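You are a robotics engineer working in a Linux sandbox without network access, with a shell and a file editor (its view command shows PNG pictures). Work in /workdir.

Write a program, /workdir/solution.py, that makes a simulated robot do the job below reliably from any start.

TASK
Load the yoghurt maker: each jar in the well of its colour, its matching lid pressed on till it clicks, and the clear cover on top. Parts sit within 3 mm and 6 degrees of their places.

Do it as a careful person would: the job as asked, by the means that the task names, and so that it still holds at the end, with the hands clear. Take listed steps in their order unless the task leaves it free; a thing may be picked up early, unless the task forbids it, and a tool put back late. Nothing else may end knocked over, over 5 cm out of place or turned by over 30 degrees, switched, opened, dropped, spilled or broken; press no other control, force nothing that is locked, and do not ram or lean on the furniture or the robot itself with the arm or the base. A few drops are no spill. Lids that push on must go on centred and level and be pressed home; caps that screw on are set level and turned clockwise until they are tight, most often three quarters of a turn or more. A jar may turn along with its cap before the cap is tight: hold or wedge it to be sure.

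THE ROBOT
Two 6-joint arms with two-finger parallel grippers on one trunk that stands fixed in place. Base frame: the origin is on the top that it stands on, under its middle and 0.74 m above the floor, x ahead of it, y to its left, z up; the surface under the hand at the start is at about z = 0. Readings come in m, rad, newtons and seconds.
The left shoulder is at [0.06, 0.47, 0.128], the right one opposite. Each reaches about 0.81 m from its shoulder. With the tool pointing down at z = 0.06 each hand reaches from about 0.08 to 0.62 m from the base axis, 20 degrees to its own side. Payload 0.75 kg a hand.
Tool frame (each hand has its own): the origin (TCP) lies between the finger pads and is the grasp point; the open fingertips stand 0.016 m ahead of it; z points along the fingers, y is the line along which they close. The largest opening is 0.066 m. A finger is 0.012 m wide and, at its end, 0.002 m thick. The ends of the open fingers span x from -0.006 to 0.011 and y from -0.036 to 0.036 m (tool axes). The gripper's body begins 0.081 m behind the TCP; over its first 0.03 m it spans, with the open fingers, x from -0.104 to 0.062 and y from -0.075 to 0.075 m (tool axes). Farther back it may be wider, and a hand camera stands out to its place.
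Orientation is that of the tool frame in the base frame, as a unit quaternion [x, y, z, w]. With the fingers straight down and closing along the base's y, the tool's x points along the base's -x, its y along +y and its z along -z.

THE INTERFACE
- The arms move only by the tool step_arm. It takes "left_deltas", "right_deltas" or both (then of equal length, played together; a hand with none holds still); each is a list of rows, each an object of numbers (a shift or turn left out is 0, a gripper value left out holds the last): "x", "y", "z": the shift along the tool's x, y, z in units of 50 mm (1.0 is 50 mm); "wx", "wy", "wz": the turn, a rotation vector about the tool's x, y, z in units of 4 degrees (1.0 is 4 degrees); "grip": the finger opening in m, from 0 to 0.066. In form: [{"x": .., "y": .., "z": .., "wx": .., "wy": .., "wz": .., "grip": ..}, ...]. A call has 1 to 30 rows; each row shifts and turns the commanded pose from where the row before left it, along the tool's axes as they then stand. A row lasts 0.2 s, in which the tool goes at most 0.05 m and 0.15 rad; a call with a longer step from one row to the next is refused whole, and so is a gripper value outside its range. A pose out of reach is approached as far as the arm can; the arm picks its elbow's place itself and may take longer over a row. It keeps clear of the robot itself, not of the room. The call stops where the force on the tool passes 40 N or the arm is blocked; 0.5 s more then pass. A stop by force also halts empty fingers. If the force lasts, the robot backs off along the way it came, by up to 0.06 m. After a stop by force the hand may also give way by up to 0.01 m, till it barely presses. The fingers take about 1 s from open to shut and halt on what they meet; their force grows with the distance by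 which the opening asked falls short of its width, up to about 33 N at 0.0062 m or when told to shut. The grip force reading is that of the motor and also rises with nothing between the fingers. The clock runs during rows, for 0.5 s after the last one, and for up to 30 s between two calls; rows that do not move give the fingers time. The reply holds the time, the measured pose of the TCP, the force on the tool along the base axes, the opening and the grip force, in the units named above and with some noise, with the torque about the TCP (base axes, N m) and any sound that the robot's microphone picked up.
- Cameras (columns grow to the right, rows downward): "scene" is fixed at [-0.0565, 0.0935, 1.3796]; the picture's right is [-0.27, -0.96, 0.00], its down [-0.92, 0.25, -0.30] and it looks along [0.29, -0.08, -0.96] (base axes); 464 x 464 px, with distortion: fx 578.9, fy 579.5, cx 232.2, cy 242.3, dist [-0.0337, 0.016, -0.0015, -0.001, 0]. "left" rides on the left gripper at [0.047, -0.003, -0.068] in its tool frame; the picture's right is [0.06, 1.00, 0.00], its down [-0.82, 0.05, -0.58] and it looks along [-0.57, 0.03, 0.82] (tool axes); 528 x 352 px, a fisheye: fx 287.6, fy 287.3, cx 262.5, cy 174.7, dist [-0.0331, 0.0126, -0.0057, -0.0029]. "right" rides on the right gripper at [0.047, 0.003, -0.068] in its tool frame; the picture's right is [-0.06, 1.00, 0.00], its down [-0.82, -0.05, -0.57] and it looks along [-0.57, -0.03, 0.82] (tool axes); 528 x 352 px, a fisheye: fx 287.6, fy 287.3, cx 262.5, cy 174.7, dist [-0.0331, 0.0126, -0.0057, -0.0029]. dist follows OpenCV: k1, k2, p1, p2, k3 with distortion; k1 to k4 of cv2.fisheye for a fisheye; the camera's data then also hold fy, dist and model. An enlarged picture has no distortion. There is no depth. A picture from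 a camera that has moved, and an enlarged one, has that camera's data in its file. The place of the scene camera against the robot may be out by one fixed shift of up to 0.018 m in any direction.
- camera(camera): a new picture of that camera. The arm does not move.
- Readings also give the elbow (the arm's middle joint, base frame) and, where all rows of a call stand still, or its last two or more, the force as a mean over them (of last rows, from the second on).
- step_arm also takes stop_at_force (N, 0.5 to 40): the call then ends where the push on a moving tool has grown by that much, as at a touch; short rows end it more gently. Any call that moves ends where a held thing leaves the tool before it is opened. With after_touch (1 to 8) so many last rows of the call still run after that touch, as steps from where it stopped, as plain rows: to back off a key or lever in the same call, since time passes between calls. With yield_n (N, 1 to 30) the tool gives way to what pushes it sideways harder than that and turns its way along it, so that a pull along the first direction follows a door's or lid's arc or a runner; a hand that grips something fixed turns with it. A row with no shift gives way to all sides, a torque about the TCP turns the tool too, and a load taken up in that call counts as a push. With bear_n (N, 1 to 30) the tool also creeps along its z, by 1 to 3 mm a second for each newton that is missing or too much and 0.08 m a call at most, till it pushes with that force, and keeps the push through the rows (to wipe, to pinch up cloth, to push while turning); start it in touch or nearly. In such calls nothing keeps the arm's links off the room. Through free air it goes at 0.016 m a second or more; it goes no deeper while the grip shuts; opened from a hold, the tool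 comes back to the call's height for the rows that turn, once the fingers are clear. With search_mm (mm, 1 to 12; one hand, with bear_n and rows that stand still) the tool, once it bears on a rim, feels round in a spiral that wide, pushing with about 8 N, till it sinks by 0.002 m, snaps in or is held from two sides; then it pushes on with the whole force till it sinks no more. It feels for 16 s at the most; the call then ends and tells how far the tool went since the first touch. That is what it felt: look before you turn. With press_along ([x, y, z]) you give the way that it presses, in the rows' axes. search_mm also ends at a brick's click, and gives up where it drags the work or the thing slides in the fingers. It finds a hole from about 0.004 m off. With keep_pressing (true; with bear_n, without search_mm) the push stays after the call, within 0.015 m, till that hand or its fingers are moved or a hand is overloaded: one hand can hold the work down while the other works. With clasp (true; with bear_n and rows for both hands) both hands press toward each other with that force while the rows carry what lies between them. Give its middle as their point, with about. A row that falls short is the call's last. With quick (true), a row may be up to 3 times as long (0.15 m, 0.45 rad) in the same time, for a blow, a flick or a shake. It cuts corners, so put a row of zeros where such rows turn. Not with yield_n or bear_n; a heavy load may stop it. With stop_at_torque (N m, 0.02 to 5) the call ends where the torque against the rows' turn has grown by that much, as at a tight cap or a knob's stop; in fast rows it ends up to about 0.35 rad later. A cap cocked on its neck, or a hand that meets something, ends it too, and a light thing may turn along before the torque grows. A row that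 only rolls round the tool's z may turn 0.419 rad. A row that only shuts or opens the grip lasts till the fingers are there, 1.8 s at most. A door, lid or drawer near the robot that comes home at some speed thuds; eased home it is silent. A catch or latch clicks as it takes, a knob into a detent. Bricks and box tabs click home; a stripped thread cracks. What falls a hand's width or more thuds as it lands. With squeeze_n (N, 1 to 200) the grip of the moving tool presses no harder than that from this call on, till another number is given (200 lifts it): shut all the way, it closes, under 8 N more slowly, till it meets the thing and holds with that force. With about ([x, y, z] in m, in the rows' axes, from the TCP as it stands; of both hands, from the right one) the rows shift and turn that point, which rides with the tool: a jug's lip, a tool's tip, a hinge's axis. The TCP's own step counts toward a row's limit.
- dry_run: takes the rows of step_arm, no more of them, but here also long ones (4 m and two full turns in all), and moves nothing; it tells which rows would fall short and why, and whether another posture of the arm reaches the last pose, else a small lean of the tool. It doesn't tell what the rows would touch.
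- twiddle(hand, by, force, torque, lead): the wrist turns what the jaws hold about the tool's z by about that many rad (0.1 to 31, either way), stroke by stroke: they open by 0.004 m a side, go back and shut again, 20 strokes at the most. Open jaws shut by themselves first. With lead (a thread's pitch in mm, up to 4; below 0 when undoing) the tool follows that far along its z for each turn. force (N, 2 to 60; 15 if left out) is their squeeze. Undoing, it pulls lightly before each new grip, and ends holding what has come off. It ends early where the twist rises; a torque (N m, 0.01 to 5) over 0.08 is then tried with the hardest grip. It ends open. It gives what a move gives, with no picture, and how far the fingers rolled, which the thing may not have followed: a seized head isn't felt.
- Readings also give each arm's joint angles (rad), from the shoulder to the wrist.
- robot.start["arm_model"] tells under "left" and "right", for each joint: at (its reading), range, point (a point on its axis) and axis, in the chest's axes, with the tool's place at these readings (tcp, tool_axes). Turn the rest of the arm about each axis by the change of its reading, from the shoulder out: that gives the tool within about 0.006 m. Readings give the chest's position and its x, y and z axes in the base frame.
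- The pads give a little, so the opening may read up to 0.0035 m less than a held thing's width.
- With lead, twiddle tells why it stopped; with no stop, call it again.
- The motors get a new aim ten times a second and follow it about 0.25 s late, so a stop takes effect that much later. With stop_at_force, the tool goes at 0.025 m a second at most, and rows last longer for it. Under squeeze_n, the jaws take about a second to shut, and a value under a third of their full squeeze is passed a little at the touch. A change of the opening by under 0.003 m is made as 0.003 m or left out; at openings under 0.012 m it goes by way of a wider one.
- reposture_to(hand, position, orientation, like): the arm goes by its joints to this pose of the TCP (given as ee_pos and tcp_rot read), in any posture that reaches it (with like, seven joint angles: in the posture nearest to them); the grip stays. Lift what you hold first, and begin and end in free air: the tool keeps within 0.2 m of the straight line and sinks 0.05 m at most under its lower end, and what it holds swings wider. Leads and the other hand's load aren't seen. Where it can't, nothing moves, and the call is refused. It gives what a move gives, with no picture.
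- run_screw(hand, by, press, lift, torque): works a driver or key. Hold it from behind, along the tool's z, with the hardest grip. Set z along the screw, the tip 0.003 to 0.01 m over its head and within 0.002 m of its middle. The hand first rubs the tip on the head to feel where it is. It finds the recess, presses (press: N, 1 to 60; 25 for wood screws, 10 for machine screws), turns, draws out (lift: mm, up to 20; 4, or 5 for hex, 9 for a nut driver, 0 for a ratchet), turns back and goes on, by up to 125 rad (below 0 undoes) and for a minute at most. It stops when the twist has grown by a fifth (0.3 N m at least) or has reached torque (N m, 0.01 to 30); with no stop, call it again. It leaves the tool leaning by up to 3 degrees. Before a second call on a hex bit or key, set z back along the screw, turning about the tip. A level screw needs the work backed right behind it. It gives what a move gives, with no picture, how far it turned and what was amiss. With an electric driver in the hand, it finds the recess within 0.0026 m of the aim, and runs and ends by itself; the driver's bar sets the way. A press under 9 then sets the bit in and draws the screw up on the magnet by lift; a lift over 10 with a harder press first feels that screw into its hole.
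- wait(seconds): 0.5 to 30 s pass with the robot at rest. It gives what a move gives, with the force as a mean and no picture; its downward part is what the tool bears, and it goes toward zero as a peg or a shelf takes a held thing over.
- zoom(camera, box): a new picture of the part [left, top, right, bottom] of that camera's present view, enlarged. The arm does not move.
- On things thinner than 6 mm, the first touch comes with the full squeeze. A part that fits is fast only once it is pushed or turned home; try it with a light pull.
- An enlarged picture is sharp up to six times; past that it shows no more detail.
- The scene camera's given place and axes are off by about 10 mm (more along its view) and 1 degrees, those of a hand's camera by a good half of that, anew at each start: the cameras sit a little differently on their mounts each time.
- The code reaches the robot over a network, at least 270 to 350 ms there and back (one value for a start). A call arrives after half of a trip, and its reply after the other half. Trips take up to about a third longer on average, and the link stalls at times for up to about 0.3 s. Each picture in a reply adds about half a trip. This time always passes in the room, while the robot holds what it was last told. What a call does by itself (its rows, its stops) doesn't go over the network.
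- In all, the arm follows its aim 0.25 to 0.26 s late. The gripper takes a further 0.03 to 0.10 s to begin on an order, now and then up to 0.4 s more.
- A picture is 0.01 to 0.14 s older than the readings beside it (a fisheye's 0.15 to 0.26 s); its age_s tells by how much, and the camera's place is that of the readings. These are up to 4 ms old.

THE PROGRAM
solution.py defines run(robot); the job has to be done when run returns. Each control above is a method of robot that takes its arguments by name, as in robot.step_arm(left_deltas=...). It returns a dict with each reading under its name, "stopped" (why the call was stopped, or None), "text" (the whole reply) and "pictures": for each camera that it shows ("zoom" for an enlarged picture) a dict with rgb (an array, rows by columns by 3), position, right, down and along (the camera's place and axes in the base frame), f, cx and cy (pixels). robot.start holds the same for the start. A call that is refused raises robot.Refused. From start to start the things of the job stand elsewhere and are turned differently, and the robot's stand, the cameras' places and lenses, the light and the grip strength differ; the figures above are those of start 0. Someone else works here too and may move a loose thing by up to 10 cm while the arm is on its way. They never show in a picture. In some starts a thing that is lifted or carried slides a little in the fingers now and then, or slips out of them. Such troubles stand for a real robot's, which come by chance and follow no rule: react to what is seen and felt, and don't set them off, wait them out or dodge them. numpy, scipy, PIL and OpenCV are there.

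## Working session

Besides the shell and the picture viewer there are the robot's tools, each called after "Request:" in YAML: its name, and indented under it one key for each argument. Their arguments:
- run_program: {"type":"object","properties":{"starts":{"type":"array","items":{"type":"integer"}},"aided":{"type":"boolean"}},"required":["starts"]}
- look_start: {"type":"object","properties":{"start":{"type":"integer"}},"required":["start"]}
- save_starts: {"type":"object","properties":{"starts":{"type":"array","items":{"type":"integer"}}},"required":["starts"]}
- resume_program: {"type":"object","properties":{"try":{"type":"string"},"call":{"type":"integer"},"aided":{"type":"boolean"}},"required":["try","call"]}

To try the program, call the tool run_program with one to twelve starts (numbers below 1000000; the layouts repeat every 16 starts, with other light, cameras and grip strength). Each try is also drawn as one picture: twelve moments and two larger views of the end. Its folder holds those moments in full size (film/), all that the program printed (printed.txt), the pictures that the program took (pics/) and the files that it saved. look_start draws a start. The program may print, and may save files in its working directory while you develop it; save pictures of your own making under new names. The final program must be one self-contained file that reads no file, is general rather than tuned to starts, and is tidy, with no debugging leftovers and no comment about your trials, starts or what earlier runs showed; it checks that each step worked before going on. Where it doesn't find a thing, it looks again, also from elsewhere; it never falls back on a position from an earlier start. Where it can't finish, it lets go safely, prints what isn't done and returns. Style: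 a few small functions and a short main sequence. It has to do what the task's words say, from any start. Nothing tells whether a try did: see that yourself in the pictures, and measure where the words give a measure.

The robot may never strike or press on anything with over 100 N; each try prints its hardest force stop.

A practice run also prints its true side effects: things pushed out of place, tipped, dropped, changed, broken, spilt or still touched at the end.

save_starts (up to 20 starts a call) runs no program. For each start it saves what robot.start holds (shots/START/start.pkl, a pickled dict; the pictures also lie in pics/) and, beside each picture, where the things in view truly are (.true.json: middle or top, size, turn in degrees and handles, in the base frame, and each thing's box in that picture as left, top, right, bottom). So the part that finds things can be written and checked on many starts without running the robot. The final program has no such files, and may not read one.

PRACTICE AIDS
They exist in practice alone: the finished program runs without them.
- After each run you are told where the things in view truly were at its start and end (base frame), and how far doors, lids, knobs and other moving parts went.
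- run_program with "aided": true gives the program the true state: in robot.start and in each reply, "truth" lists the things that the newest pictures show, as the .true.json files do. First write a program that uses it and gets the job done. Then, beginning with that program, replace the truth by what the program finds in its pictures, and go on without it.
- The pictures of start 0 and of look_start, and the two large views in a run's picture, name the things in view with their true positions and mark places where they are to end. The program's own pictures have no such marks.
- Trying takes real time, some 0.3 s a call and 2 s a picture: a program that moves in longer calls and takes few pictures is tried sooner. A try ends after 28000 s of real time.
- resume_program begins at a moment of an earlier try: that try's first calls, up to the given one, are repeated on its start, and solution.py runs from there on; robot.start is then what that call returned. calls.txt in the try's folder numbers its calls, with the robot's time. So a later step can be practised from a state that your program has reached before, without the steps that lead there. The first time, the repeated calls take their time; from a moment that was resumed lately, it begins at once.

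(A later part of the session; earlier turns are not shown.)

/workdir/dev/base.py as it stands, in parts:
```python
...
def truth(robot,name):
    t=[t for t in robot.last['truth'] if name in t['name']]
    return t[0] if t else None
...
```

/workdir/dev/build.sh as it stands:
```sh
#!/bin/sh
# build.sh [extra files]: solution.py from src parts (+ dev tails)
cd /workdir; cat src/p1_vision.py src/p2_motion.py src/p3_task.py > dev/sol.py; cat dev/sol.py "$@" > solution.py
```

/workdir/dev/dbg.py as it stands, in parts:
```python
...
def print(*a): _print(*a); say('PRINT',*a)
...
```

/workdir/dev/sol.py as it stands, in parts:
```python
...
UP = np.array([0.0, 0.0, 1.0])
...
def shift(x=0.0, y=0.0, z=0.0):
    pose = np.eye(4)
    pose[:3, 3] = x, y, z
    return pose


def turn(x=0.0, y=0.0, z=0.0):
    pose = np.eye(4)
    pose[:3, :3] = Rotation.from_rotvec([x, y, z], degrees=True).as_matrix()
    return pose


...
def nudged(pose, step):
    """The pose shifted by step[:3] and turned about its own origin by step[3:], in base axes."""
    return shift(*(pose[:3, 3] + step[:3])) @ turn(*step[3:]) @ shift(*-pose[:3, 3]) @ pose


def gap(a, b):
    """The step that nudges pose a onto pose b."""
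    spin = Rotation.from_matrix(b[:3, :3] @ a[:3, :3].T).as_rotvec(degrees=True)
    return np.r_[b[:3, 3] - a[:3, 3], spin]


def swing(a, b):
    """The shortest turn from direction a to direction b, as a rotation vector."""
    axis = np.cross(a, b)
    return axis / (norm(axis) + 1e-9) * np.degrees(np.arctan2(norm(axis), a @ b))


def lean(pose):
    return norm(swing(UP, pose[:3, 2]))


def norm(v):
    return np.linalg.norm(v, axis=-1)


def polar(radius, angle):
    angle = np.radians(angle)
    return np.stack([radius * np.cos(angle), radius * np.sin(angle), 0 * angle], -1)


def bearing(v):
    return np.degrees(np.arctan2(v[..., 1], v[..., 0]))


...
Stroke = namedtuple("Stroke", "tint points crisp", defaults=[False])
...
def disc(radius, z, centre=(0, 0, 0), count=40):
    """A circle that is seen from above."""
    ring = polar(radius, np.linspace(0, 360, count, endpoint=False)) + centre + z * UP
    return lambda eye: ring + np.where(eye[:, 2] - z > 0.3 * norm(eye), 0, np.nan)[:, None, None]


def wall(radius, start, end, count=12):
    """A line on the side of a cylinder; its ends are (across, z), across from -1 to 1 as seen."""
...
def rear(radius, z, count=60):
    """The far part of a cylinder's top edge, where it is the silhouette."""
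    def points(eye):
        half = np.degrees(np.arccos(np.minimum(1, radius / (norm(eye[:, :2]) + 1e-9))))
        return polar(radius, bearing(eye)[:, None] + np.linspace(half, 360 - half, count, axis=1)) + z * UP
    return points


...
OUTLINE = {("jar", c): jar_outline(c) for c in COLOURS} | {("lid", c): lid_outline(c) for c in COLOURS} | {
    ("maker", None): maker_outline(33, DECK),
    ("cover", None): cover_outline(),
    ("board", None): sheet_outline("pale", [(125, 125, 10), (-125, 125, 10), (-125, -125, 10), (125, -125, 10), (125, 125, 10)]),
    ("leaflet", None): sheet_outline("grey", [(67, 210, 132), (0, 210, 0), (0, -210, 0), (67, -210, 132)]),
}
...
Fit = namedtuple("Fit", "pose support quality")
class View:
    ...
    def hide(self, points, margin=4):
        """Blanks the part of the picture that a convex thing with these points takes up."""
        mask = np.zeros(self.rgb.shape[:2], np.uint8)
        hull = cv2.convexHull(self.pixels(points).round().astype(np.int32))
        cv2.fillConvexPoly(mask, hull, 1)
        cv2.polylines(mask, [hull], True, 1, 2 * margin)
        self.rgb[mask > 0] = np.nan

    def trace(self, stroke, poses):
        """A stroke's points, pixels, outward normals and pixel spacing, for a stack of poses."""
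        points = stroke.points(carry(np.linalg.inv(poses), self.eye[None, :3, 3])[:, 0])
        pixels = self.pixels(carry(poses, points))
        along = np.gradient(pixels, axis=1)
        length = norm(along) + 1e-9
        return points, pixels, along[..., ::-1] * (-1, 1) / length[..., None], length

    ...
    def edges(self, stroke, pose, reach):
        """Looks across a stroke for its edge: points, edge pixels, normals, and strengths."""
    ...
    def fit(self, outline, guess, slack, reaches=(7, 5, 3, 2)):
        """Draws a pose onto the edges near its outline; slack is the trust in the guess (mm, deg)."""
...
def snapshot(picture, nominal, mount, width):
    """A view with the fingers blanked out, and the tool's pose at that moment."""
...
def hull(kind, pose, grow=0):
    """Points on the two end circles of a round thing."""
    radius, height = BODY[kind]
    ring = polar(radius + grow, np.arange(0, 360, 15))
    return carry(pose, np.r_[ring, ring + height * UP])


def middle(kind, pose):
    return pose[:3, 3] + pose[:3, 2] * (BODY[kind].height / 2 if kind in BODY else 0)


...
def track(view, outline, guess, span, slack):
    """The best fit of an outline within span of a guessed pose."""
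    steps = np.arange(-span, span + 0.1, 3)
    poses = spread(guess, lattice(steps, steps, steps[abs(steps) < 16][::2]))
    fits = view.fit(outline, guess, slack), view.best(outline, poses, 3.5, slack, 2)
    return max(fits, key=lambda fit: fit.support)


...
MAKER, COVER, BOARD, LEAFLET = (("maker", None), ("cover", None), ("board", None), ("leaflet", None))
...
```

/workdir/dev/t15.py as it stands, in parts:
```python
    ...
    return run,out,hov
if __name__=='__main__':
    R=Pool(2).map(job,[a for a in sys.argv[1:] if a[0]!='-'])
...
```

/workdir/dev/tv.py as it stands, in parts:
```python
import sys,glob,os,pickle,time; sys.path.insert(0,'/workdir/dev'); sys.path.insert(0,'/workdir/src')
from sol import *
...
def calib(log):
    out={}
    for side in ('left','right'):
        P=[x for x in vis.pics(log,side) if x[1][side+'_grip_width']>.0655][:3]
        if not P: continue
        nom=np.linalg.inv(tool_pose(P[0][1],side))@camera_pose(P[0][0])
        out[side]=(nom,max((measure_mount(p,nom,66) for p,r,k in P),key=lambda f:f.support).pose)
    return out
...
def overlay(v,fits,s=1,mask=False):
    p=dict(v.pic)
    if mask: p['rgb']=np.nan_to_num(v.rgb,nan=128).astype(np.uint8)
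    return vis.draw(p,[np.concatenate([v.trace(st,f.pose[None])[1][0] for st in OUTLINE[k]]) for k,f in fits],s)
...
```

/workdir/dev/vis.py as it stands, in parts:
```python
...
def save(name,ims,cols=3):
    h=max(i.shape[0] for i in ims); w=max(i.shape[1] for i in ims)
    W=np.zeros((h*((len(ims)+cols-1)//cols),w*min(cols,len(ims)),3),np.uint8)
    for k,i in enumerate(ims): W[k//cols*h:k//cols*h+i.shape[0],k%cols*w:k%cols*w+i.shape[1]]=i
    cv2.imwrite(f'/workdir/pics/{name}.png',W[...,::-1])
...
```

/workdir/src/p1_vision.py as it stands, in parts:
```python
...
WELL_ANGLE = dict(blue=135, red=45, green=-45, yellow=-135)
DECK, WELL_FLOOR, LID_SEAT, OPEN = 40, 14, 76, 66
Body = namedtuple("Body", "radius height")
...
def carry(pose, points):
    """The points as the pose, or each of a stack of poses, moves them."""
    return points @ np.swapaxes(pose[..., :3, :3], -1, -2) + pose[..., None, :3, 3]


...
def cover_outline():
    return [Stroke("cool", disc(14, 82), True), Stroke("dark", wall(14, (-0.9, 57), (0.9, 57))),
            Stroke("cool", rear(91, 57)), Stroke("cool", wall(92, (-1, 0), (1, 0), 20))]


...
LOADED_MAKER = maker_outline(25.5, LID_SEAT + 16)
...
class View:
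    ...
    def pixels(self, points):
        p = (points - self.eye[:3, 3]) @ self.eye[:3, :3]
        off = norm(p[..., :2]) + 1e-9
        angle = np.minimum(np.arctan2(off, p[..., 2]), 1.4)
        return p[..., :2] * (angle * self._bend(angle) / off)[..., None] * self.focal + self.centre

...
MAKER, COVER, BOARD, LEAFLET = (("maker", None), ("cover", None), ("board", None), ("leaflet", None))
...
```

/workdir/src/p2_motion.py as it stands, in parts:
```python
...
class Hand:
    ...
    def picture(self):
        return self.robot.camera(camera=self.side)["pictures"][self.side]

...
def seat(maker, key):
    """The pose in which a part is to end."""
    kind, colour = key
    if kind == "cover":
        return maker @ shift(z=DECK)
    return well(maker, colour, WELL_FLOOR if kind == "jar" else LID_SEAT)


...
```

```bash
cd /workdir && cat > dev/rv.py <<'EOF'
"""rebuild views + fits of a run from notes.pkl: usage rv.py RUN idx... [RUN idx...]"""
import sys; sys.path.insert(0,'/workdir/dev')
from tv import *
def load(run):
    log=vis.load(run); notes=pickle.load(open(f'/workdir/runs/{run}/notes.pkl','rb')); return log,notes
def view_at(log,notes,i):
    ns=[n for n in notes if n[0]==i and n[1]!='scene']
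    name,k,r=log[i]; side=k['camera']; p=r['pictures'][side]
    w=[x[2][side+'_grip_width'] for x in log[:i] if side+'_grip_width' in x[2]][-1]*1000
    sc=[n for n in notes if n[1]=='scene']; sc=([n for n in sc if n[0]<=i] or sc)[-1]; nom,m=sc[3][side=='right']
    v=snapshot(p,nom,m[0],w); v.pic=p; v.side=side; v.width=w
    v.truth={t['name']:t for x in log[:i+1] for t in x[2].get('truth',[])}
    return v,[(n[2],Fit(*n[3])) for n in ns if n[3][0] is not None]
if __name__=='__main__':
    ims=[]; s=1.45 if len([a for a in sys.argv[1:] if '_' not in a])<=4 else 1
    for a in sys.argv[1:]:
        if '_' in a: log,notes=load(a); continue
        v,fits=view_at(log,notes,int(a)); im=overlay(v,[] if os.environ.get('RAW') else list(dict(fits).items()),s); cv2.putText(im,a,(3,14),0,.5,(255,255,255),1); ims.append(im)
    vis.save('rv',ims,2 if s>1 else 3)
EOF
python dev/rv.py 013_start21 446 452 456 462; grep "^\[" runs/013_start7/trace.txt | grep -A60 "PLAN cover" | cut -c1-150 | head -70
```

```text
[335] PLAN cover right tilt 15 roll 0 to [309.    8.9  42. ] final cost [34.3  3.5]
[338]   track cover s79 q62 [ 3.1  8.8  0.8 -2.2 -3.5  0. ]
[340]   track cover s79 q59 [-2.6 -2.7  2.2 -0.3  0.5 -0. ]
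[342]   track cover s79 q49 [-2.7  0.2  1.5  0.3  0.4 -0. ]
[344]   track cover s75 q43 [-0.8  0.9  0.6  0.3  0.1  0. ]
[346]   track cover s83 q41 [ 0.7 -0.5 -0.5 -0.8 -0.1 -0. ]
[346]  took True w 27.1 [ 1.6 -0.7  0.6  0.6  0.3 -0.3]
[350]   track maker s58 q5 [16.7  8.9 -4.4  1.8 -4.8  0.2]
[350]    off [-10.4  -8.4  78.4] t5.1 true [-9. -8. 79.] t7 Fz 3.4
[352]   track maker s62 q9 [ 1.6 -0.7  0.  -0.1 -0.4 -0. ]
[352]    off [-1.7 -0.2 76.1] t0.8 true [-2. -1. 77.] t2 Fz 0.8
[354]   track maker s46 q1 [-3.  -0.2  0.5 -0.5  0.1 -0. ]
[354]    off [ 2.2  0.6 32.7] t0.6 true [ 1. -1. 34.] t1 Fz 1.2
[356]   track maker s35 q1 [-2.7 -0.6  0.7 -0.8  0.6 -0.1]
[356]  TROUBLE the maker is not where it was
[361]  bear (3, 2.6) {} moved [  0.5   0.1 -15.8] F [-0.5, 1.1, 4.8]
[364]  set down [ 180.5 -132.2   44.4] (array([ 182., -139.,   41.]), 0)
[364] PRINT Starting afresh: the maker is not where it was
[401] SURVEY missing [] [(array([-5.7, -0.3,  4.7]), np.float64(0.97)), (array([ 0.6, -5.3, -2.1]), np.float64(0.97))]
[401] PLAN cover right tilt 10 roll 0 to [304.3  19.   44. ] final cost [25.1  1.6]
[403]   track cover s75 q57 [13.3  5.6 -1.4 -1.3 -3.5  0. ]
[405]   track cover s77 q55 [-2.7 -5.5  2.5 -0.2  0.5 -0. ]
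[407]   track cover s77 q43 [-3.2  0.4  2.1  0.3  0.5  0. ]
[409]   track cover s79 q44 [-0.4  0.5  0.2  0.1 -0.1  0. ]
[411]   track cover s80 q37 [ 1.8 -2.4 -1.2 -1.4 -0.4 -0.1]
[411]  took True w 27.1 [-1.1 -1.5  1.9  1.1 -0.5 -0.7]
[415]   track maker s49 q4 [20.1 -1.4 -6.4 -0.9 -3.2 -0. ]
[415]    off [-15.    0.6  71.4] t3.7 true [-15.   0.  73.] t5 Fz 2.1
[417]   track maker s59 q8 [ 0.3 -1.4 -0.3  0.3  0.3  0. ]
[417]    off [ 0.8  3.5 75.7] t0.6 true [-1.  1. 78.] t1 Fz -7.3
[419]   track maker s42 q1 [-4.1 -0.5  1.4 -0.9  0.2 -0. ]
[419]  TROUBLE the maker is not where it was
[424]  bear (3, 2.6) {} moved [ -0.1   0.8 -18. ] F [-0.3, -1.2, 2.4]
[427]  set down [ 181.2 -132.7   43.2] (array([ 177., -135.,   41.]), 0)
[427] PRINT Starting afresh: the maker is not where it was
[464] SURVEY missing [] [(array([-5.7, -0.3,  4.7]), np.float64(0.97)), (array([ 0.6, -5.3, -2.1]), np.float64(0.97))]
[464] PLAN cover right tilt 10 roll 0 to [305.2  17.1  43.4] final cost [23.7  1.6]
[467]   track cover s80 q63 [14.1  7.  -3.2 -0.1 -3.3  0. ]
[469]   track cover s72 q52 [-2.7 -4.4  2.5 -0.7  0.2 -0. ]
[471]   track cover s82 q47 [-3.6 -0.4  2.3 -0.3  0.5 -0. ]
[473]   track cover s83 q47 [-0.2  0.2  0.2  0.1 -0.   0. ]
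[475]   track cover s77 q35 [ 2.1 -1.1 -1.2 -1.2 -0.4 -0. ]
[475]  took True w 27.1 [-1.8 -1.3  2.   1.  -0.4 -0.5]
[479]   track maker s61 q15 [18.  -0.  -5.1 -0.8 -3.  -0. ]
[479]    off [-13.6  -4.4  71.9] t3.2 true [-14.  -5.  75.] t5 Fz -3.6
[481]   track maker s64 q19 [ 1.7 -0.7 -0.8  0.3 -0.   0. ]
[481]    off [-0.2  4.7 76.1] t0.6 true [-2.  2. 78.] t1 Fz -5.0
[483]   track maker s50 q6 [-3.9  0.1  1.  -0.1  0.  -0. ]
[483]    off [-0.1 -0.2 23.7] t0.3 true [-2. -2. 27.] t2 Fz 0.0
[485]   track maker s45 q5 [-1.  -0.4  0.2 -0.4 -0.1 -0. ]
[485]    off [ 0.8 -0.4 13. ] t0.3 true [-2. -2. 16.] t2 Fz 0.4
[487]   track maker s46 q6 [-0.3  0.3 -0.3  0.1  0.1  0. ]
[487]    off [-0.5  0.6  5.1] t0.1 true [-3. -1.  8.] t2 Fz 2.5
[487]  entered
[489]  bear (4, 1.4) {} moved [ 0.7 -0.1 -1.8] F [2.6, 4.7, 6.5]
[493]   track cover s74 q30 [ 3.7  1.3 -5.1 -0.6 -0.5 -0. ]
[493]   track maker s50 q9 [ 2.6  0.  -0.2 -0.  -0.3  0. ]
[493]  SEATED False cover [ 1.   1.3 -4.9] t0.6 true [-1. -1.  2.] t0
[493] PRINT Starting afresh: no safe way to take the cover
[531] SURVEY missing [('maker', None)] [(array([-5.7, -0.3,  4.7]), np.float64(0.97)), (array([ 0.6, -5.3, -2.1]), np.float64(0.97))]
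[531] PRINT Starting afresh: the maker is nowhere to be seen
[531] PRINT Not done: cover
```

View /workdir/pics/rv.png

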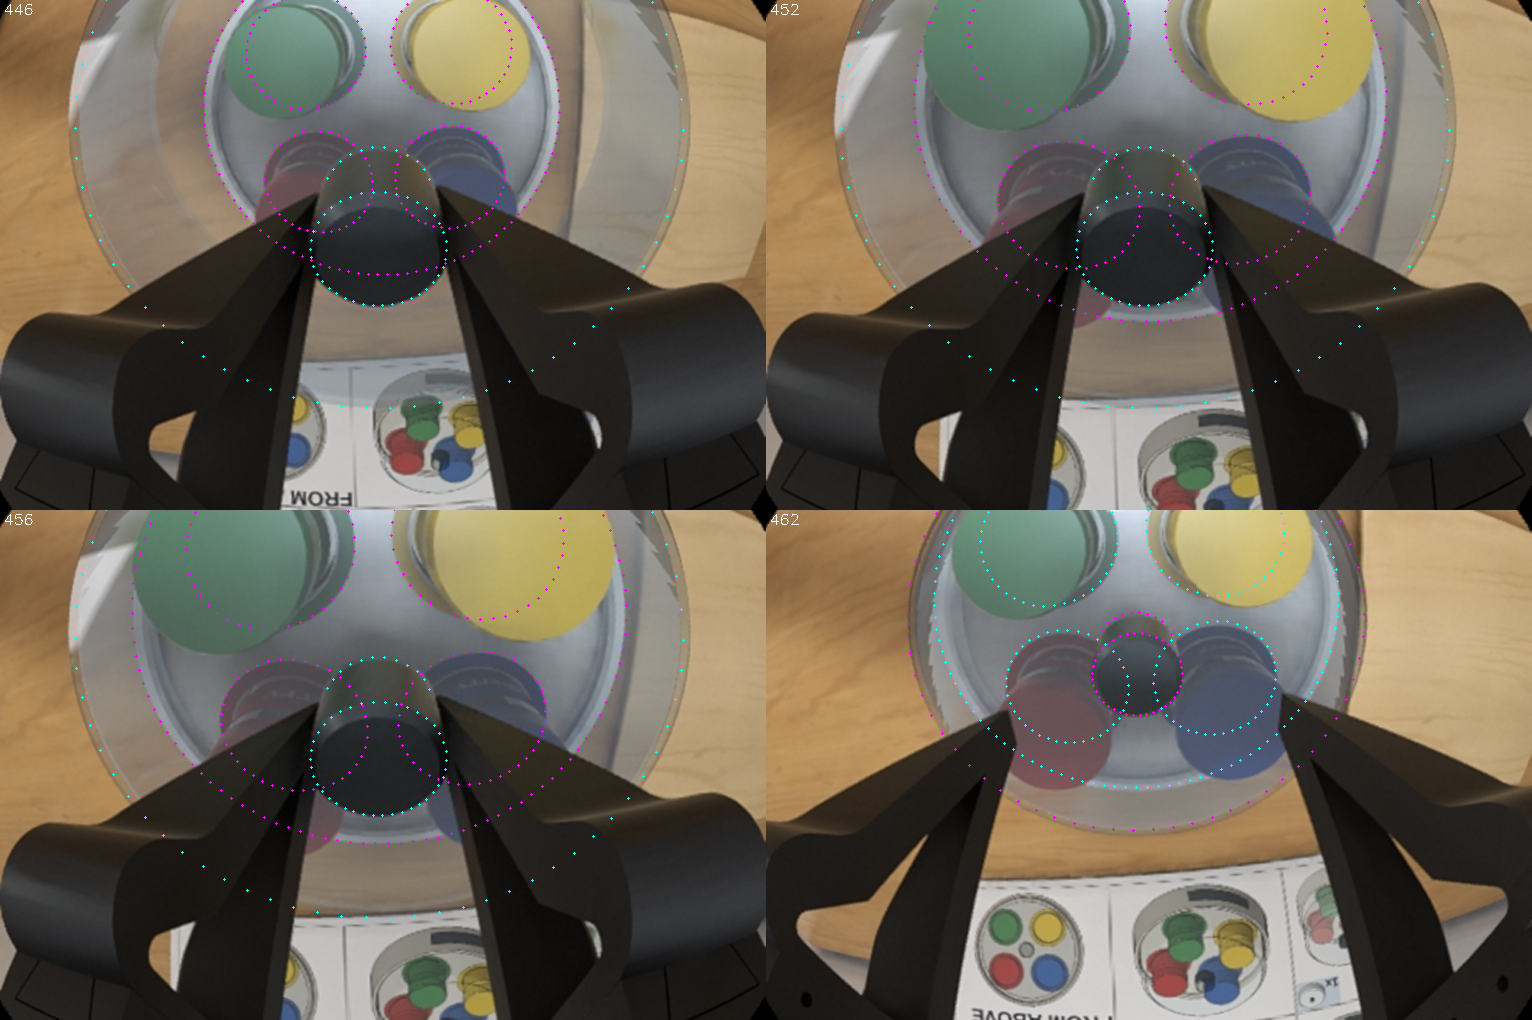

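```bash
cd /workdir && grep -n "track cover" runs/013_start21/trace.txt | cut -c1-120; python dev/rv.py 013_start21 437 439 441 443; python - <<'EOF'
import json
for t in json.load(open('/workdir/shots/0/pics/000_scene.true.json')) if isinstance(json.load(open('/workdir/shots/0/pics/000_scene.true.json')),list) else json.load(open('/workdir/shots/0/pics/000_scene.true.json')).items(): print(str(t)[:300])
EOF
```

```text
256:[382]   track cover s83 q66 [-0.9  4.3 -2.9 -0.4 -2.   0. ]
257:[384]   track cover s88 q64 [-0.9  0.1  0.9 -0.1 -0.3 -0. ]
258:[386]   track cover s85 q54 [-0.4  0.5  1.3 -0.  -0.1  0. ]
259:[388]   track cover s82 q48 [ 0.2 -0.3 -0.2 -0.6 -0.2 -0. ]
260:[390]   track cover s89 q46 [ 0.7 -0.7 -0.7 -0.7 -0.1 -0. ]
277:[430]   track cover s83 q62 [-2.5 -9.9 -3.3  1.  -1.5 -0. ]
278:[432]   track cover s17 q3 [-13.3  17.6 -10.9   2.   -0.2   0. ]
281:[435]   track cover s75 q57 [ 4.4  6.  -5.1  1.8 -0.5 -0. ]
282:[437]   track cover s70 q41 [-1.5 -3.   2.3 -0.5 -0.5 -0. ]
283:[439]   track cover s74 q40 [-1.  -2.4  2.3 -0.8  0.1 -0. ]
284:[441]   track cover s72 q34 [-0.5 -0.2  0.3 -0.  -0.  -0. ]
285:[443]   track cover s64 q23 [ 2.6  1.1 -1.9  0.1 -0.8 -0. ]
301:[462]   track cover s78 q32 [ 1.  -0.3 -3.1 -0.9  1.1  0. ]
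('time_s', 0.0)
('things', [{'name': 'yoghurt maker', 'centre': [0.29, -0.129, 0.025], 'size': [0.2, 0.2, 0.05], 'yaw': -93.0, 'tilt': 0, 'foot_top_z': [0.0, 0.05], 'box': [239, 215, 324, 300]}, {'name': 'cherry yoghurt jar', 'centre': [0.333, 0.187, 0.046], 'size': [0.05, 0.05, 0.072], 'yaw': -177.0, 'tilt': 0, 'f
```

View /workdir/pics/rv.png

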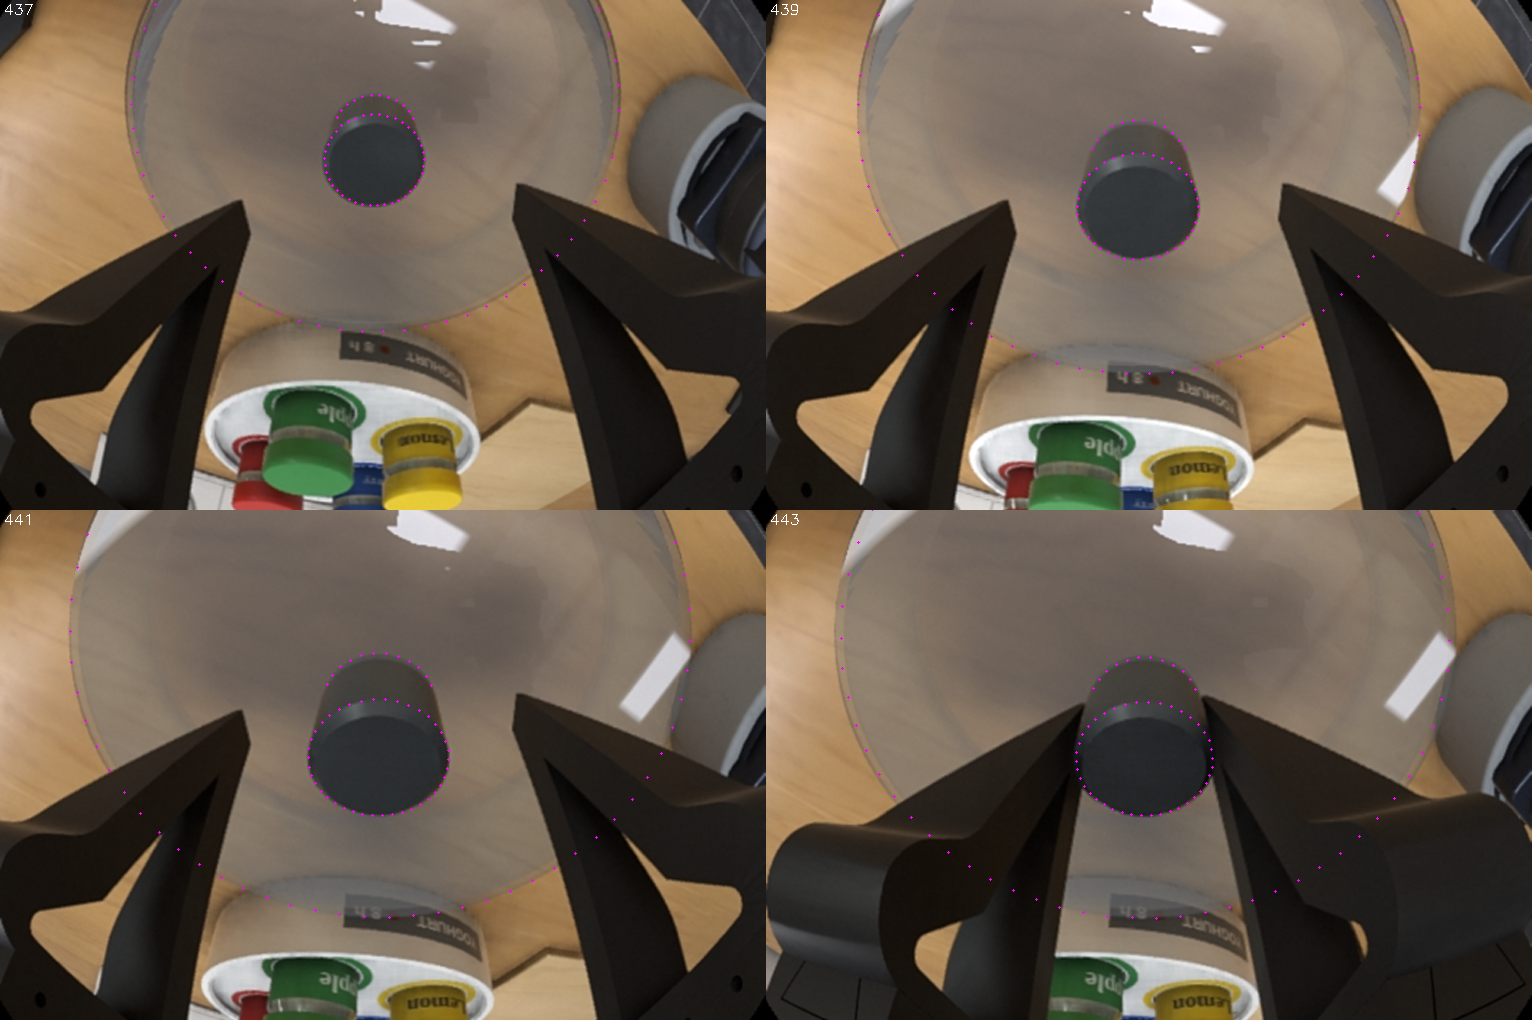

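```bash
cd /workdir && cat > dev/t18.py <<'EOF'
import sys; sys.path.insert(0,'/workdir/dev')
from rv import *
V=[]
for run in ('013_start21','013_start7'):
    log,notes=load(run)
    for n in notes:
        if n[1]=='track' and n[2]==COVER and n[3][1]>.5:
            v,f=view_at(log,notes,n[0]); V.append([run,n[0],v,n[3][0]])
def outl(p):
    rt,zs,zb,rr,zr=p
    return [Stroke("cool",disc(rt,82),True),Stroke("dark",rear(14,zs,24)),Stroke("dark",wall(14,(-.9,zb),(.9,zb))),Stroke("cool",rear(rr,zr),CR)]
for CR in (False,True):
  p=np.array([12.5,80,57,92,57.])
  P=[x[3] for x in V]
  for it in range(5):
    O=outl(p); E=[]
    for j,x in enumerate(V):
        f=x[2].fit(O,P[j],(10,5),(3,2)); P[j]=f.pose
        E.append([x[2].edges(s,f.pose,2) for s in O]); x[4:]=[f.support]
    def res(z):
        O=outl(z[:5]); out=[]
        for j,x in enumerate(V):
            pose=nudged(P[j],z[5+6*j:11+6*j])
            for s,(pts,tg,nm,st,w) in zip(O,E[j]):
                g=(st>.08)&np.isfinite(tg[:,0]); px=x[2].trace(s,pose[None])[1][0]
                out.append(np.nan_to_num((((px-tg)*nm).sum(1)*np.sqrt(w))[g]))
        return np.r_[np.concatenate(out),z[5:]*.02,(z[3]-92)*5]
    r=least_squares(res,np.r_[p,np.zeros(6*len(V))],loss='cauchy',f_scale=.5,max_nfev=4); p=r.x[:5]
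    P=[nudged(P[j],r.x[5+6*j:11+6*j]) for j in range(len(V))]
    print(CR,np.round(p,2).tolist(),np.mean([x[4] for x in V]).round(2),flush=True)
  for x,q in zip(V,P): print(x[0],x[1],q[:3,3],swing(UP,q[:3,2])[:2],round(x[4],2))
EOF
time python dev/t18.py
```

```text
False [12.51, 80.2, 56.53, 91.5, 57.16] 0.69
False [11.99, 79.61, 60.02, 85.88, 60.11] 0.75
False [12.13, 79.79, 59.56, 85.93, 60.71] 0.79
False [12.14, 79.81, 59.53, 85.77, 60.94] 0.8
False [12.15, 79.81, 59.54, 85.66, 61.03] 0.8
013_start21 382 [ 350.7 -414.3   -0.1] [-0.8 -0.9] 0.74
013_start21 384 [ 350.1 -413.6   -0.6] [-0.4 -1.1] 0.67
013_start21 386 [ 350.  -413.1   -0.7] [-0.4 -1.1] 0.8
013_start21 388 [ 349.8 -412.5   -1. ] [-0.4 -1. ] 0.86
013_start21 390 [ 350.  -412.2   -1. ] [-0.4 -1. ] 0.87
013_start21 430 [  90.8 -187.2    0.3] [ 1.8 -0.4] 0.78
013_start21 435 [  69.9 -162.8    2.2] [1.8 0.2] 0.76
013_start21 437 [  69.7 -165.5    2. ] [ 1.5 -0.1] 0.79
013_start21 439 [  69.4 -165.8    1.6] [1.6 0. ] 0.8
013_start21 441 [  69.  -165.9    1.5] [1.6 0.1] 0.79
013_start21 443 [  69.2 -165.9    1.2] [1.6 0.2] 0.79
013_start21 462 [289.4 -78.8  43.6] [0.7 1.6] 0.84
013_start7 338 [ 242.4 -252.9    1.4] [-2.  -1.3] 0.88
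013_start7 340 [ 242.  -254.3    0.6] [-2.  -0.9] 0.8
013_start7 342 [ 241.  -254.6    0.2] [-2.  -0.8] 0.8
013_start7 344 [ 241.  -254.    -0.1] [-2.  -0.7] 0.78
013_start7 346 [ 241.8 -253.5    0.1] [-2.  -0.8] 0.72
013_start7 403 [ 184.  -131.7    0.5] [-0.8 -1.2] 0.84
013_start7 405 [ 184.5 -136.3   -0.4] [-1.2 -1.1] 0.74
013_start7 407 [ 183.7 -136.6   -0.8] [-1.2 -1. ] 0.86
013_start7 409 [ 183.2 -136.    -0.9] [-1.1 -0.9] 0.84
013_start7 411 [ 183.7 -136.4   -0.9] [-1.1 -0.8] 0.82
013_start7 467 [ 179.1 -128.3    0.5] [-0.8 -1.1] 0.83
013_start7 469 [ 179.  -132.7   -0.2] [-1.1 -1.1] 0.77
013_start7 471 [ 177.7 -132.8   -0.6] [-1.2 -0.9] 0.84
013_start7 473 [ 177.6 -132.5   -0.8] [-1.1 -0.9] 0.87
013_start7 475 [ 178.2 -132.2   -1. ] [-1.1 -0.9] 0.81
013_start7 493 [318.4  12.5  41. ] [-3.7 -2.2] 0.75
True [12.5, 80.25, 56.53, 91.97, 56.56] 0.69
True [12.18, 79.78, 58.02, 90.79, 56.08] 0.75
True [12.05, 79.64, 59.1, 89.28, 57.06] 0.8
True [12.04, 79.65, 59.32, 88.9, 57.44] 0.8
True [12.05, 79.66, 59.36, 88.8, 57.56] 0.8
013_start21 382 [ 349.  -414.3    1.4] [-0.8  0. ] 0.74
013_start21 384 [ 350.7 -413.1   -1.1] [-0.1 -1.4] 0.71
013_start21 386 [ 350.8 -413.    -0.8] [-0.3 -1.6] 0.78
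013_start21 388 [ 350.7 -412.5   -0.8] [-0.4 -1.8] 0.88
013_start21 390 [ 350.8 -412.3   -0.8] [-0.4 -1.7] 0.9
013_start21 430 [  88.7 -186.4    2.7] [2.2 0.5] 0.79
013_start21 435 [  67.6 -164.7    4.4] [0.9 1.2] 0.76
013_start21 437 [  69.9 -165.3    2. ] [ 1.7 -0.2] 0.73
013_start21 439 [  69.8 -165.6    1.6] [ 1.8 -0.3] 0.77
013_start21 441 [  70.  -165.5    1.6] [ 1.9 -0.7] 0.84
013_start21 443 [  70.2 -165.6    1.4] [ 1.8 -0.6] 0.89
013_start21 462 [290.8 -78.3  42.8] [1.1 0.8] 0.8
013_start7 338 [ 241.5 -252.8    2.6] [-2.  -1.5] 0.85
013_start7 340 [ 242.7 -254.4    0.8] [-2.1 -1.6] 0.71
013_start7 342 [ 242.  -254.5    0.4] [-2.  -1.7] 0.85
013_start7 344 [ 242.  -253.9    0.3] [-1.9 -1.7] 0.74
013_start7 346 [ 242.7 -253.3    0.6] [-1.8 -1.7] 0.75
013_start7 403 [ 181.9 -132.4    1.9] [-1.3 -0.4] 0.79
013_start7 405 [ 185.2 -136.3   -0.3] [-1.2 -1.7] 0.76
013_start7 407 [ 184.7 -136.4   -0.6] [-1.1 -1.8] 0.85
013_start7 409 [ 184.3 -135.9   -0.6] [-1.  -1.8] 0.9
013_start7 411 [ 184.9 -136.4   -0.7] [-1.1 -1.8] 0.85
013_start7 467 [ 177.5 -128.7    2.2] [-0.9 -0.9] 0.83
013_start7 469 [ 179.8 -132.6   -0.2] [-1.1 -1.7] 0.76
013_start7 471 [ 178.9 -132.6   -0.5] [-1.1 -1.8] 0.79
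013_start7 473 [ 178.6 -132.4   -0.5] [-1.1 -1.8] 0.86
013_start7 475 [ 179.2 -132.1   -0.7] [-1.  -1.8] 0.83
013_start7 493 [318.2  13.9  40.9] [-2.6 -2. ] 0.73
real	1m10.511s
user	1m14.753s
sys	0m0.356s
```

```bash
cd /workdir && cat > dev/t19.py <<'EOF'
import sys; sys.path.insert(0,'/workdir/dev')
from rv import *
O=[Stroke("cool",disc(12.1,82),True),Stroke("dark",rear(14,80,24)),Stroke("dark",wall(14,(-.9,60),(.9,60))),Stroke("cool",rear(86,60.5))]
ims=[]
for run,idx in (('013_start21',(435,443,462)),('013_start7',(493,))):
    log,notes=load(run)
    for i in idx:
        v,fits=view_at(log,notes,i); f=v.fit(O,fits[0][1].pose,(10,5))
        OUTLINE[COVER]=O+[Stroke('cool',disc(92,54,count=60)),Stroke('cool',disc(92,0,count=60))]
        ims.append(overlay(v,[(COVER,f)],1.45))
vis.save('rv',ims,2)
EOF
python dev/t19.py
```

```text
(no output)
```

View /workdir/pics/rv.png

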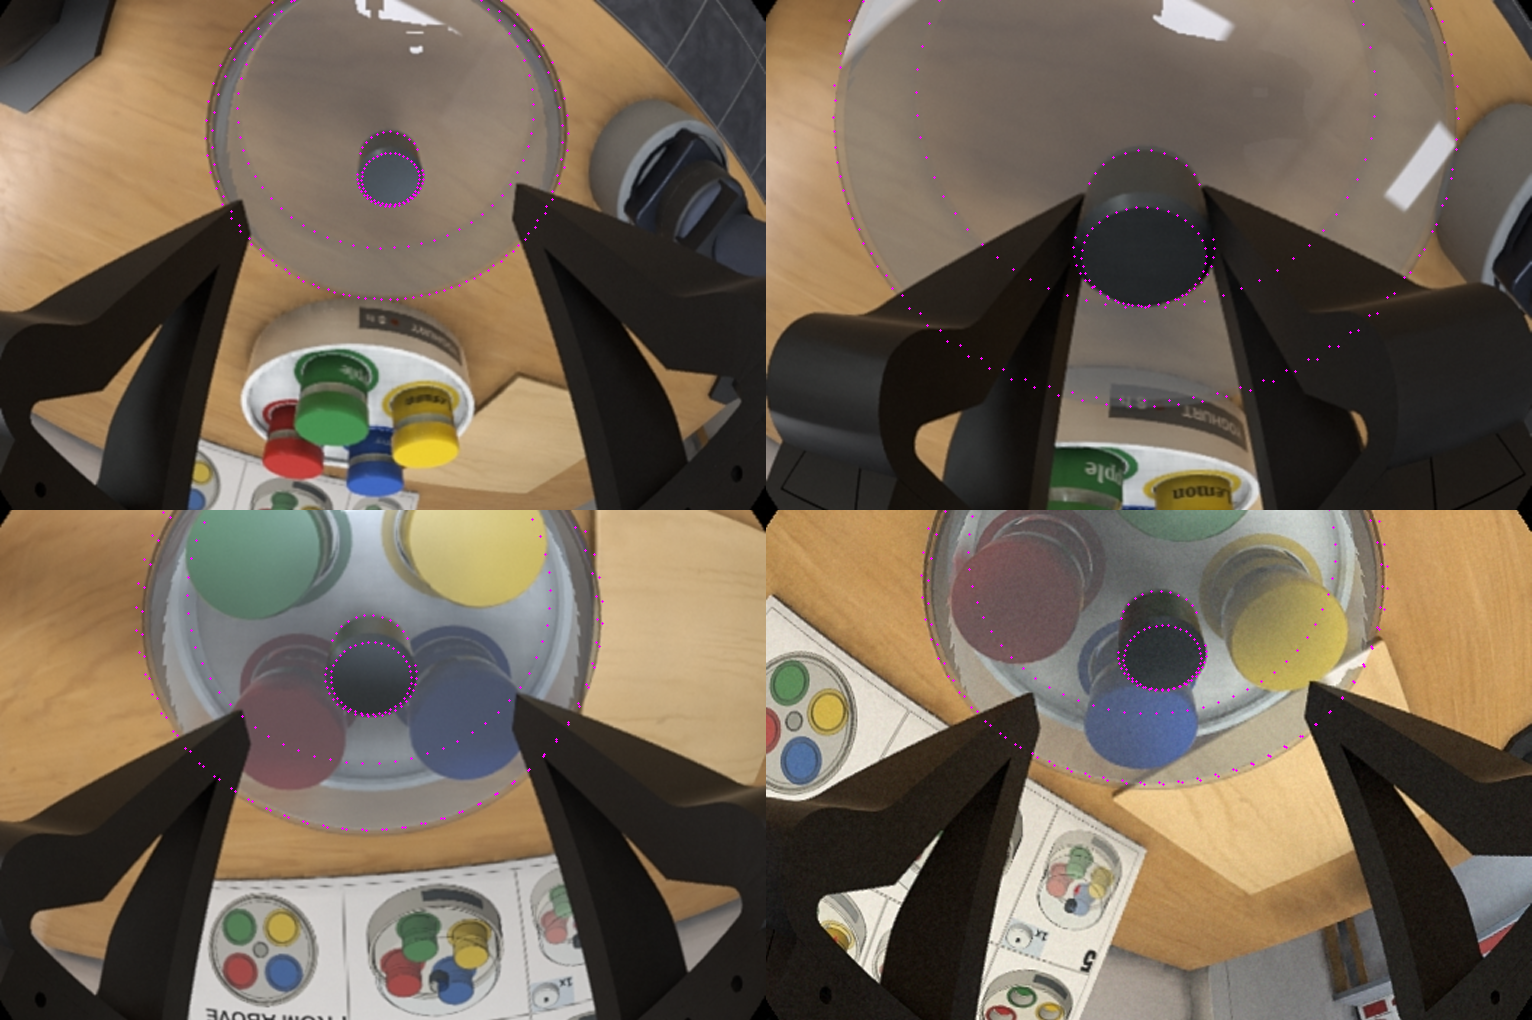

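```bash
cd /workdir && python - <<'EOF'
import re
s=open('src/p1_vision.py').read()
s=s.replace('''    return [Stroke("cool", disc(14, 82), True), Stroke("dark", wall(14, (-0.9, 57), (0.9, 57))),
            Stroke("cool", rear(91, 57)), Stroke("cool", wall(92, (-1, 0), (1, 0), 20))]''','''    return [Stroke("dark", rear(14, 80, 24)), Stroke("dark", wall(14, (-0.9, 60), (0.9, 60))),
            Stroke("cool", rear(86, 60.5)), Stroke("cool", wall(92, (-1, 0), (1, 0), 20))]''')
s=s.replace("DECK, WELL_FLOOR, LID_SEAT, OPEN = 40, 14, 76, 66","DECK, WELL_FLOOR, LID_SEAT, OPEN = 42, 14, 76, 66")
open('src/p1_vision.py','w').write(s)
EOF
dev/build.sh dev/dbg.py; cat > dev/t20.py <<'EOF'
import sys; sys.path.insert(0,'/workdir/dev')
from rv import *
exec(os.environ.get('X',''))
ims=[]
for run,idx in (('013_start21',(399,401,456)),('013_start7',(354,356,487))):
    log,notes=load(run)
    for i in idx:
        v,fits=view_at(log,notes,i); M=[f for k,f in fits if k==MAKER][0].pose
        f=v.fit(LOADED_MAKER,M,(10,4)); pts,tg,good,m=v.debug
        im=v.pic['rgb'].copy(); im=cv2.resize(im,None,fx=1.45,fy=1.45,interpolation=cv2.INTER_CUBIC)
        for q in v.pixels(carry(f.pose,pts)):
            if np.isfinite(q[0]): cv2.circle(im,tuple(((q+.5)*1.45-.5).round().astype(int)),1,(255,0,255),-1)
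        for q in tg[good]: cv2.circle(im,tuple(((q+.5)*1.45-.5).round().astype(int)),1,(0,255,255),-1)
        cv2.putText(im,'%d s%d'%(i,100*f.support),(3,14),0,.5,(255,255,255),1); ims.append(im[:400])
vis.save('rv',ims,2)
EOF
python dev/t20.py
```

```text
(no output)
```

View /workdir/pics/rv.png

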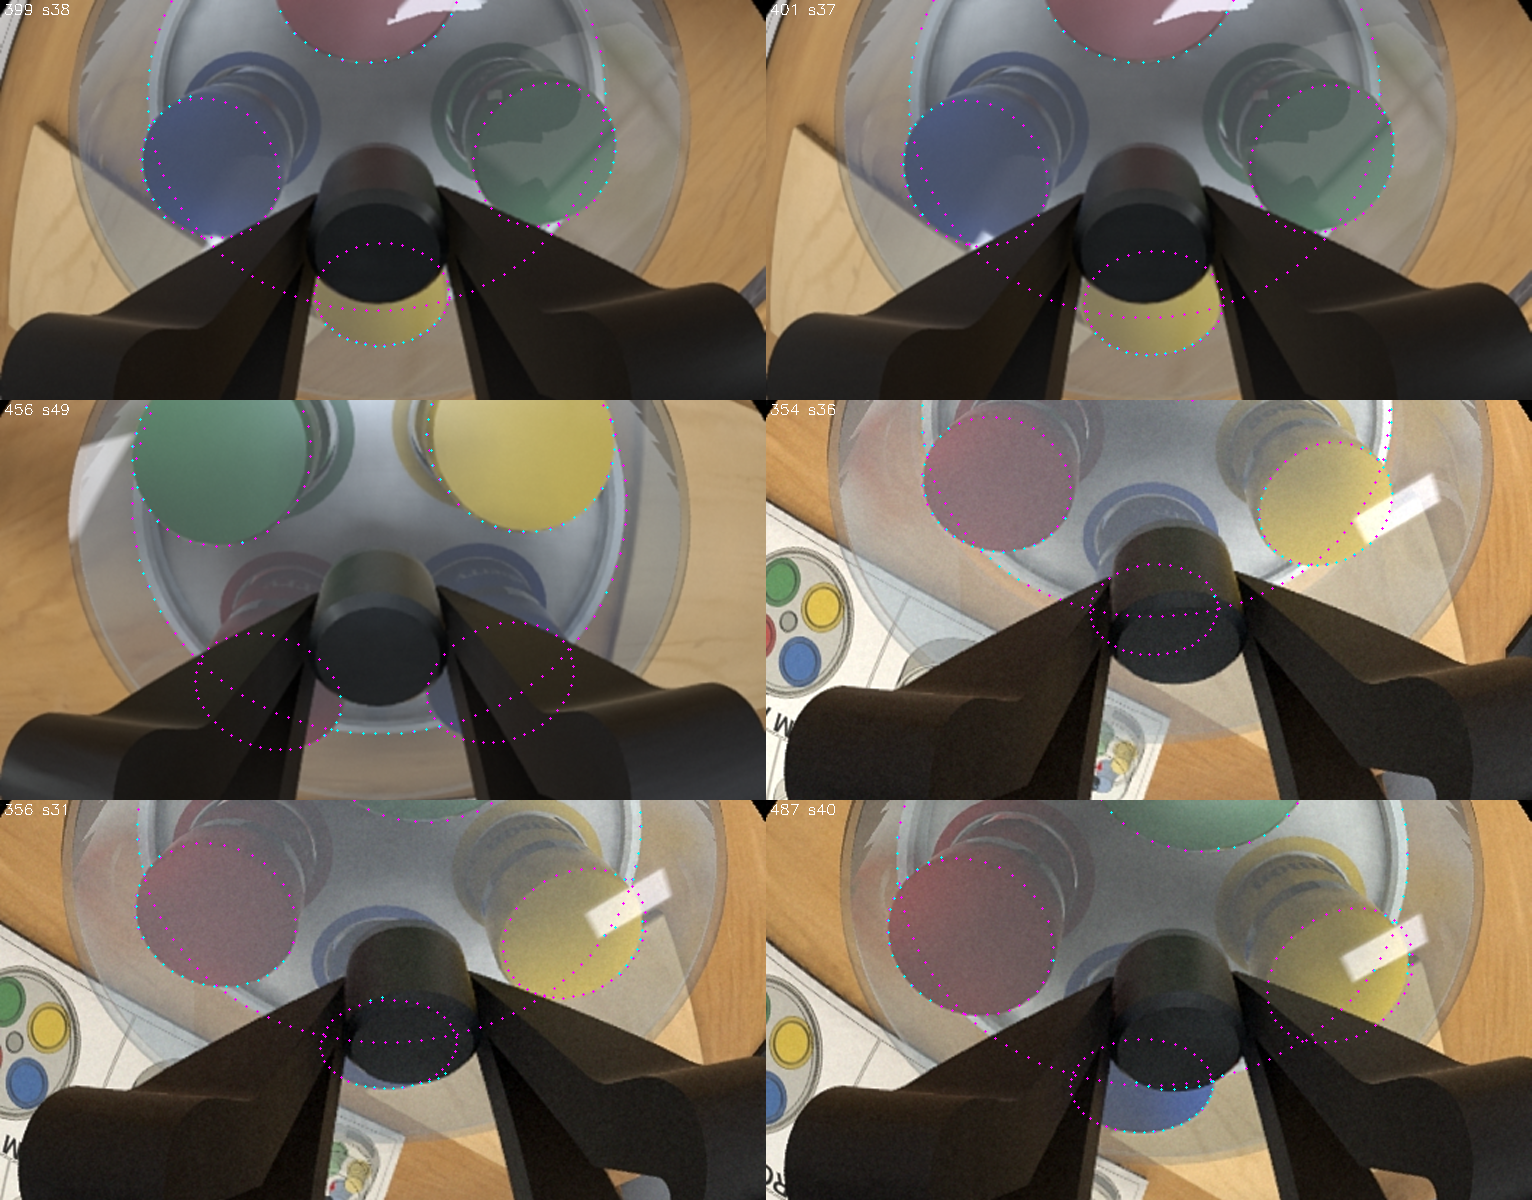

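```bash
cd /workdir && cat > dev/t21.py <<'EOF'
import sys; sys.path.insert(0,'/workdir/dev')
from rv import *
exec(os.environ.get('X',''))
rng=np.random.default_rng(0)
for run in sys.argv[1:]:
    log,notes=load(run); hold=None; T={}
    for i,(n,k,r) in enumerate(log):
        ns=[x for x in notes if x[0]==i and x[1]!='scene']
        if not ns or not any(x[2]==COVER for x in ns): continue
        v,fits=view_at(log,notes,i); d=dict(fits)
        if v.width>60: hold=None; continue
        if hold is None:
            f=track(v,OUTLINE[COVER],d[COVER].pose,9,(4,6)); hold=np.linalg.inv(v.tool)@f.pose; print(run,i,'hold s%.2f'%f.support); continue
        held=v.tool@hold; s=''
        for o in (OUTLINE[COVER][:1],OUTLINE[COVER][:2],[Stroke('cool',disc(12.1,82),True)],OUTLINE[COVER]):
            f=v.fit(o,held,(5,.1 if len(o)<3 else 6)); s+=' s%d %.1f'%(100*f.support,norm(gap(held,f.pose)[:3]))
        s+=' t%.1f'%norm(swing(held[:3,2],f.pose[:3,2]))
        v.hide(hull('knob',held@shift(z=57),1)); f=track(v,LOADED_MAKER,d[MAKER].pose,30,(10,4))
        false=[track(v,LOADED_MAKER,shift(*polar(rng.uniform(45,100),rng.uniform(0,360)))@f.pose,30,(10,4)) for _ in range(4)]
        m=v.truth['yoghurt maker']; t=v.truth['clear cover']; true=1000*(np.array(t['centre'])-m['centre'])-(0,0,58)
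        est=turn(z=bearing(f.pose[:3,0]))[:3,:3]@middle('cover',np.linalg.inv(seat(f.pose,COVER))@held)-(0,0,41)
        print(i,s,'| maker s%d'%(100*f.support),'false',[int(100*x.support) for x in false if norm(gap(x.pose,f.pose)[:3])>5],'err',est-true,'h',true[2],'t%.1f'%lean(np.linalg.inv(f.pose)@held),t['tilt'])
EOF
python dev/t21.py 013_start21 013_start7
```

```text
013_start21 390 hold s0.82
393  s80 0.6 s84 0.1 s81 0.4 s77 0.3 t0.2 | maker s66 false [7, 1, 9] err [ 1.5  2.1 -1.1] h 82.0 t2.9 2
395  s80 0.6 s88 0.3 s81 0.4 s80 0.3 t0.1 | maker s66 false [10, 13, 11, 13] err [ 1.3  1.5 -0.7] h 79.0 t1.9 2
397  s80 1.0 s88 1.8 s85 0.4 s84 1.3 t0.2 | maker s50 false [13, 15, 16] err [ 1.8  0.5 -0.7] h 39.0 t0.5 1
399  s80 0.6 s88 0.2 s85 0.4 s82 0.3 t0.2 | maker s46 false [18, 8, 15, 17] err [ 1.  -0.4 -0.4] h 21.999999999999986 t1.2 2
013_start21 443 hold s0.76
446  s80 0.7 s80 0.4 s85 0.5 s58 0.9 t0.7 | maker s73 false [11, 16, 6, 11] err [ 0.1  1.5 -1. ] h 77.0 t3.8 4
448  s80 0.8 s84 0.3 s85 0.4 s68 3.1 t2.5 | maker s67 false [11, 9, 5, 9] err [-0.1  0.2 -1.6] h 76.0 t2.1 2
450  s80 0.8 s73 0.5 s85 0.5 s57 3.3 t2.6 | maker s73 false [15, 12, 12, 12] err [ 0.   0.4 -1.3] h 34.0 t2.0 2
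452  s80 1.2 s76 0.3 s85 0.6 s58 1.0 t0.8 | maker s55 false [17, 10, 13, 13] err [ 0.6  0.9 -1.5] h 16.000000000000014 t2.4 2
454  s80 1.0 s76 0.3 s85 0.5 s65 1.8 t1.3 | maker s55 false [12, 9, 13, 15] err [ 0.3  0.7 -1.9] h 16.000000000000014 t2.2 2
456  s80 0.8 s76 0.3 s82 0.4 s63 1.9 t2.0 | maker s51 false [15, 11, 12, 4] err [ 0.1  0.6 -1.8] h 7.0 t2.0 2
013_start7 346 hold s0.73
350  s76 2.3 s75 0.9 s73 0.8 s82 0.6 t0.1 | maker s60 false [6, 8, 7, 11] err [ 1.1 -0.2  2. ] h 77.0 t6.9 7
352  s76 2.4 s78 1.0 s68 0.6 s75 0.5 t0.3 | maker s63 false [24, 14, 15] err [-0.2 -0.7  1.5] h 75.0 t2.4 2
354  s76 2.3 s81 1.1 s82 0.8 s77 0.7 t0.3 | maker s46 false [13, 6, 11, 14] err [-0.2 -0.4  1.1] h 32.0 t1.2 1
013_start7 411 hold s0.85
415  s81 2.5 s88 0.4 s75 0.5 s84 0.1 t0.0 | maker s50 false [7, 13, 8, 16] err [ 0.9 -2.   1.8] h 71.0 t5.5 5
417  s82 2.8 s85 0.4 s79 0.7 s84 0.3 t0.1 | maker s60 false [12, 5, 17, 7] err [-0.6  0.6  1.1] h 76.0 t1.7 1
013_start7 475 hold s0.89
479  s81 2.3 s85 0.5 s76 0.6 s76 0.2 t0.1 | maker s61 false [5, 8, 9, 10] err [ 1.2 -1.6  0.4] h 73.0 t5.3 5
481  s81 2.3 s81 0.6 s86 0.4 s78 0.3 t0.2 | maker s63 false [16, 16, 6] err [-0.3  0.5  1.3] h 76.0 t1.6 1
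483  s82 3.0 s77 0.4 s86 0.6 s71 0.2 t0.1 | maker s49 false [10, 17, 14, 19] err [ 0.5 -0.1  0. ] h 24.999999999999986 t2.7 2
485  s76 2.9 s77 0.5 s86 0.6 s73 0.1 t0.1 | maker s44 false [12, 13, 17] err [ 1.  -0.6  0.3] h 14.000000000000014 t2.0 2
487  s76 2.5 s77 0.6 s76 0.6 s76 0.1 t0.1 | maker s44 false [15, 7, 17, 18] err [ 0.9 -0.5  0.4] h 6.0 t2.2 2
```

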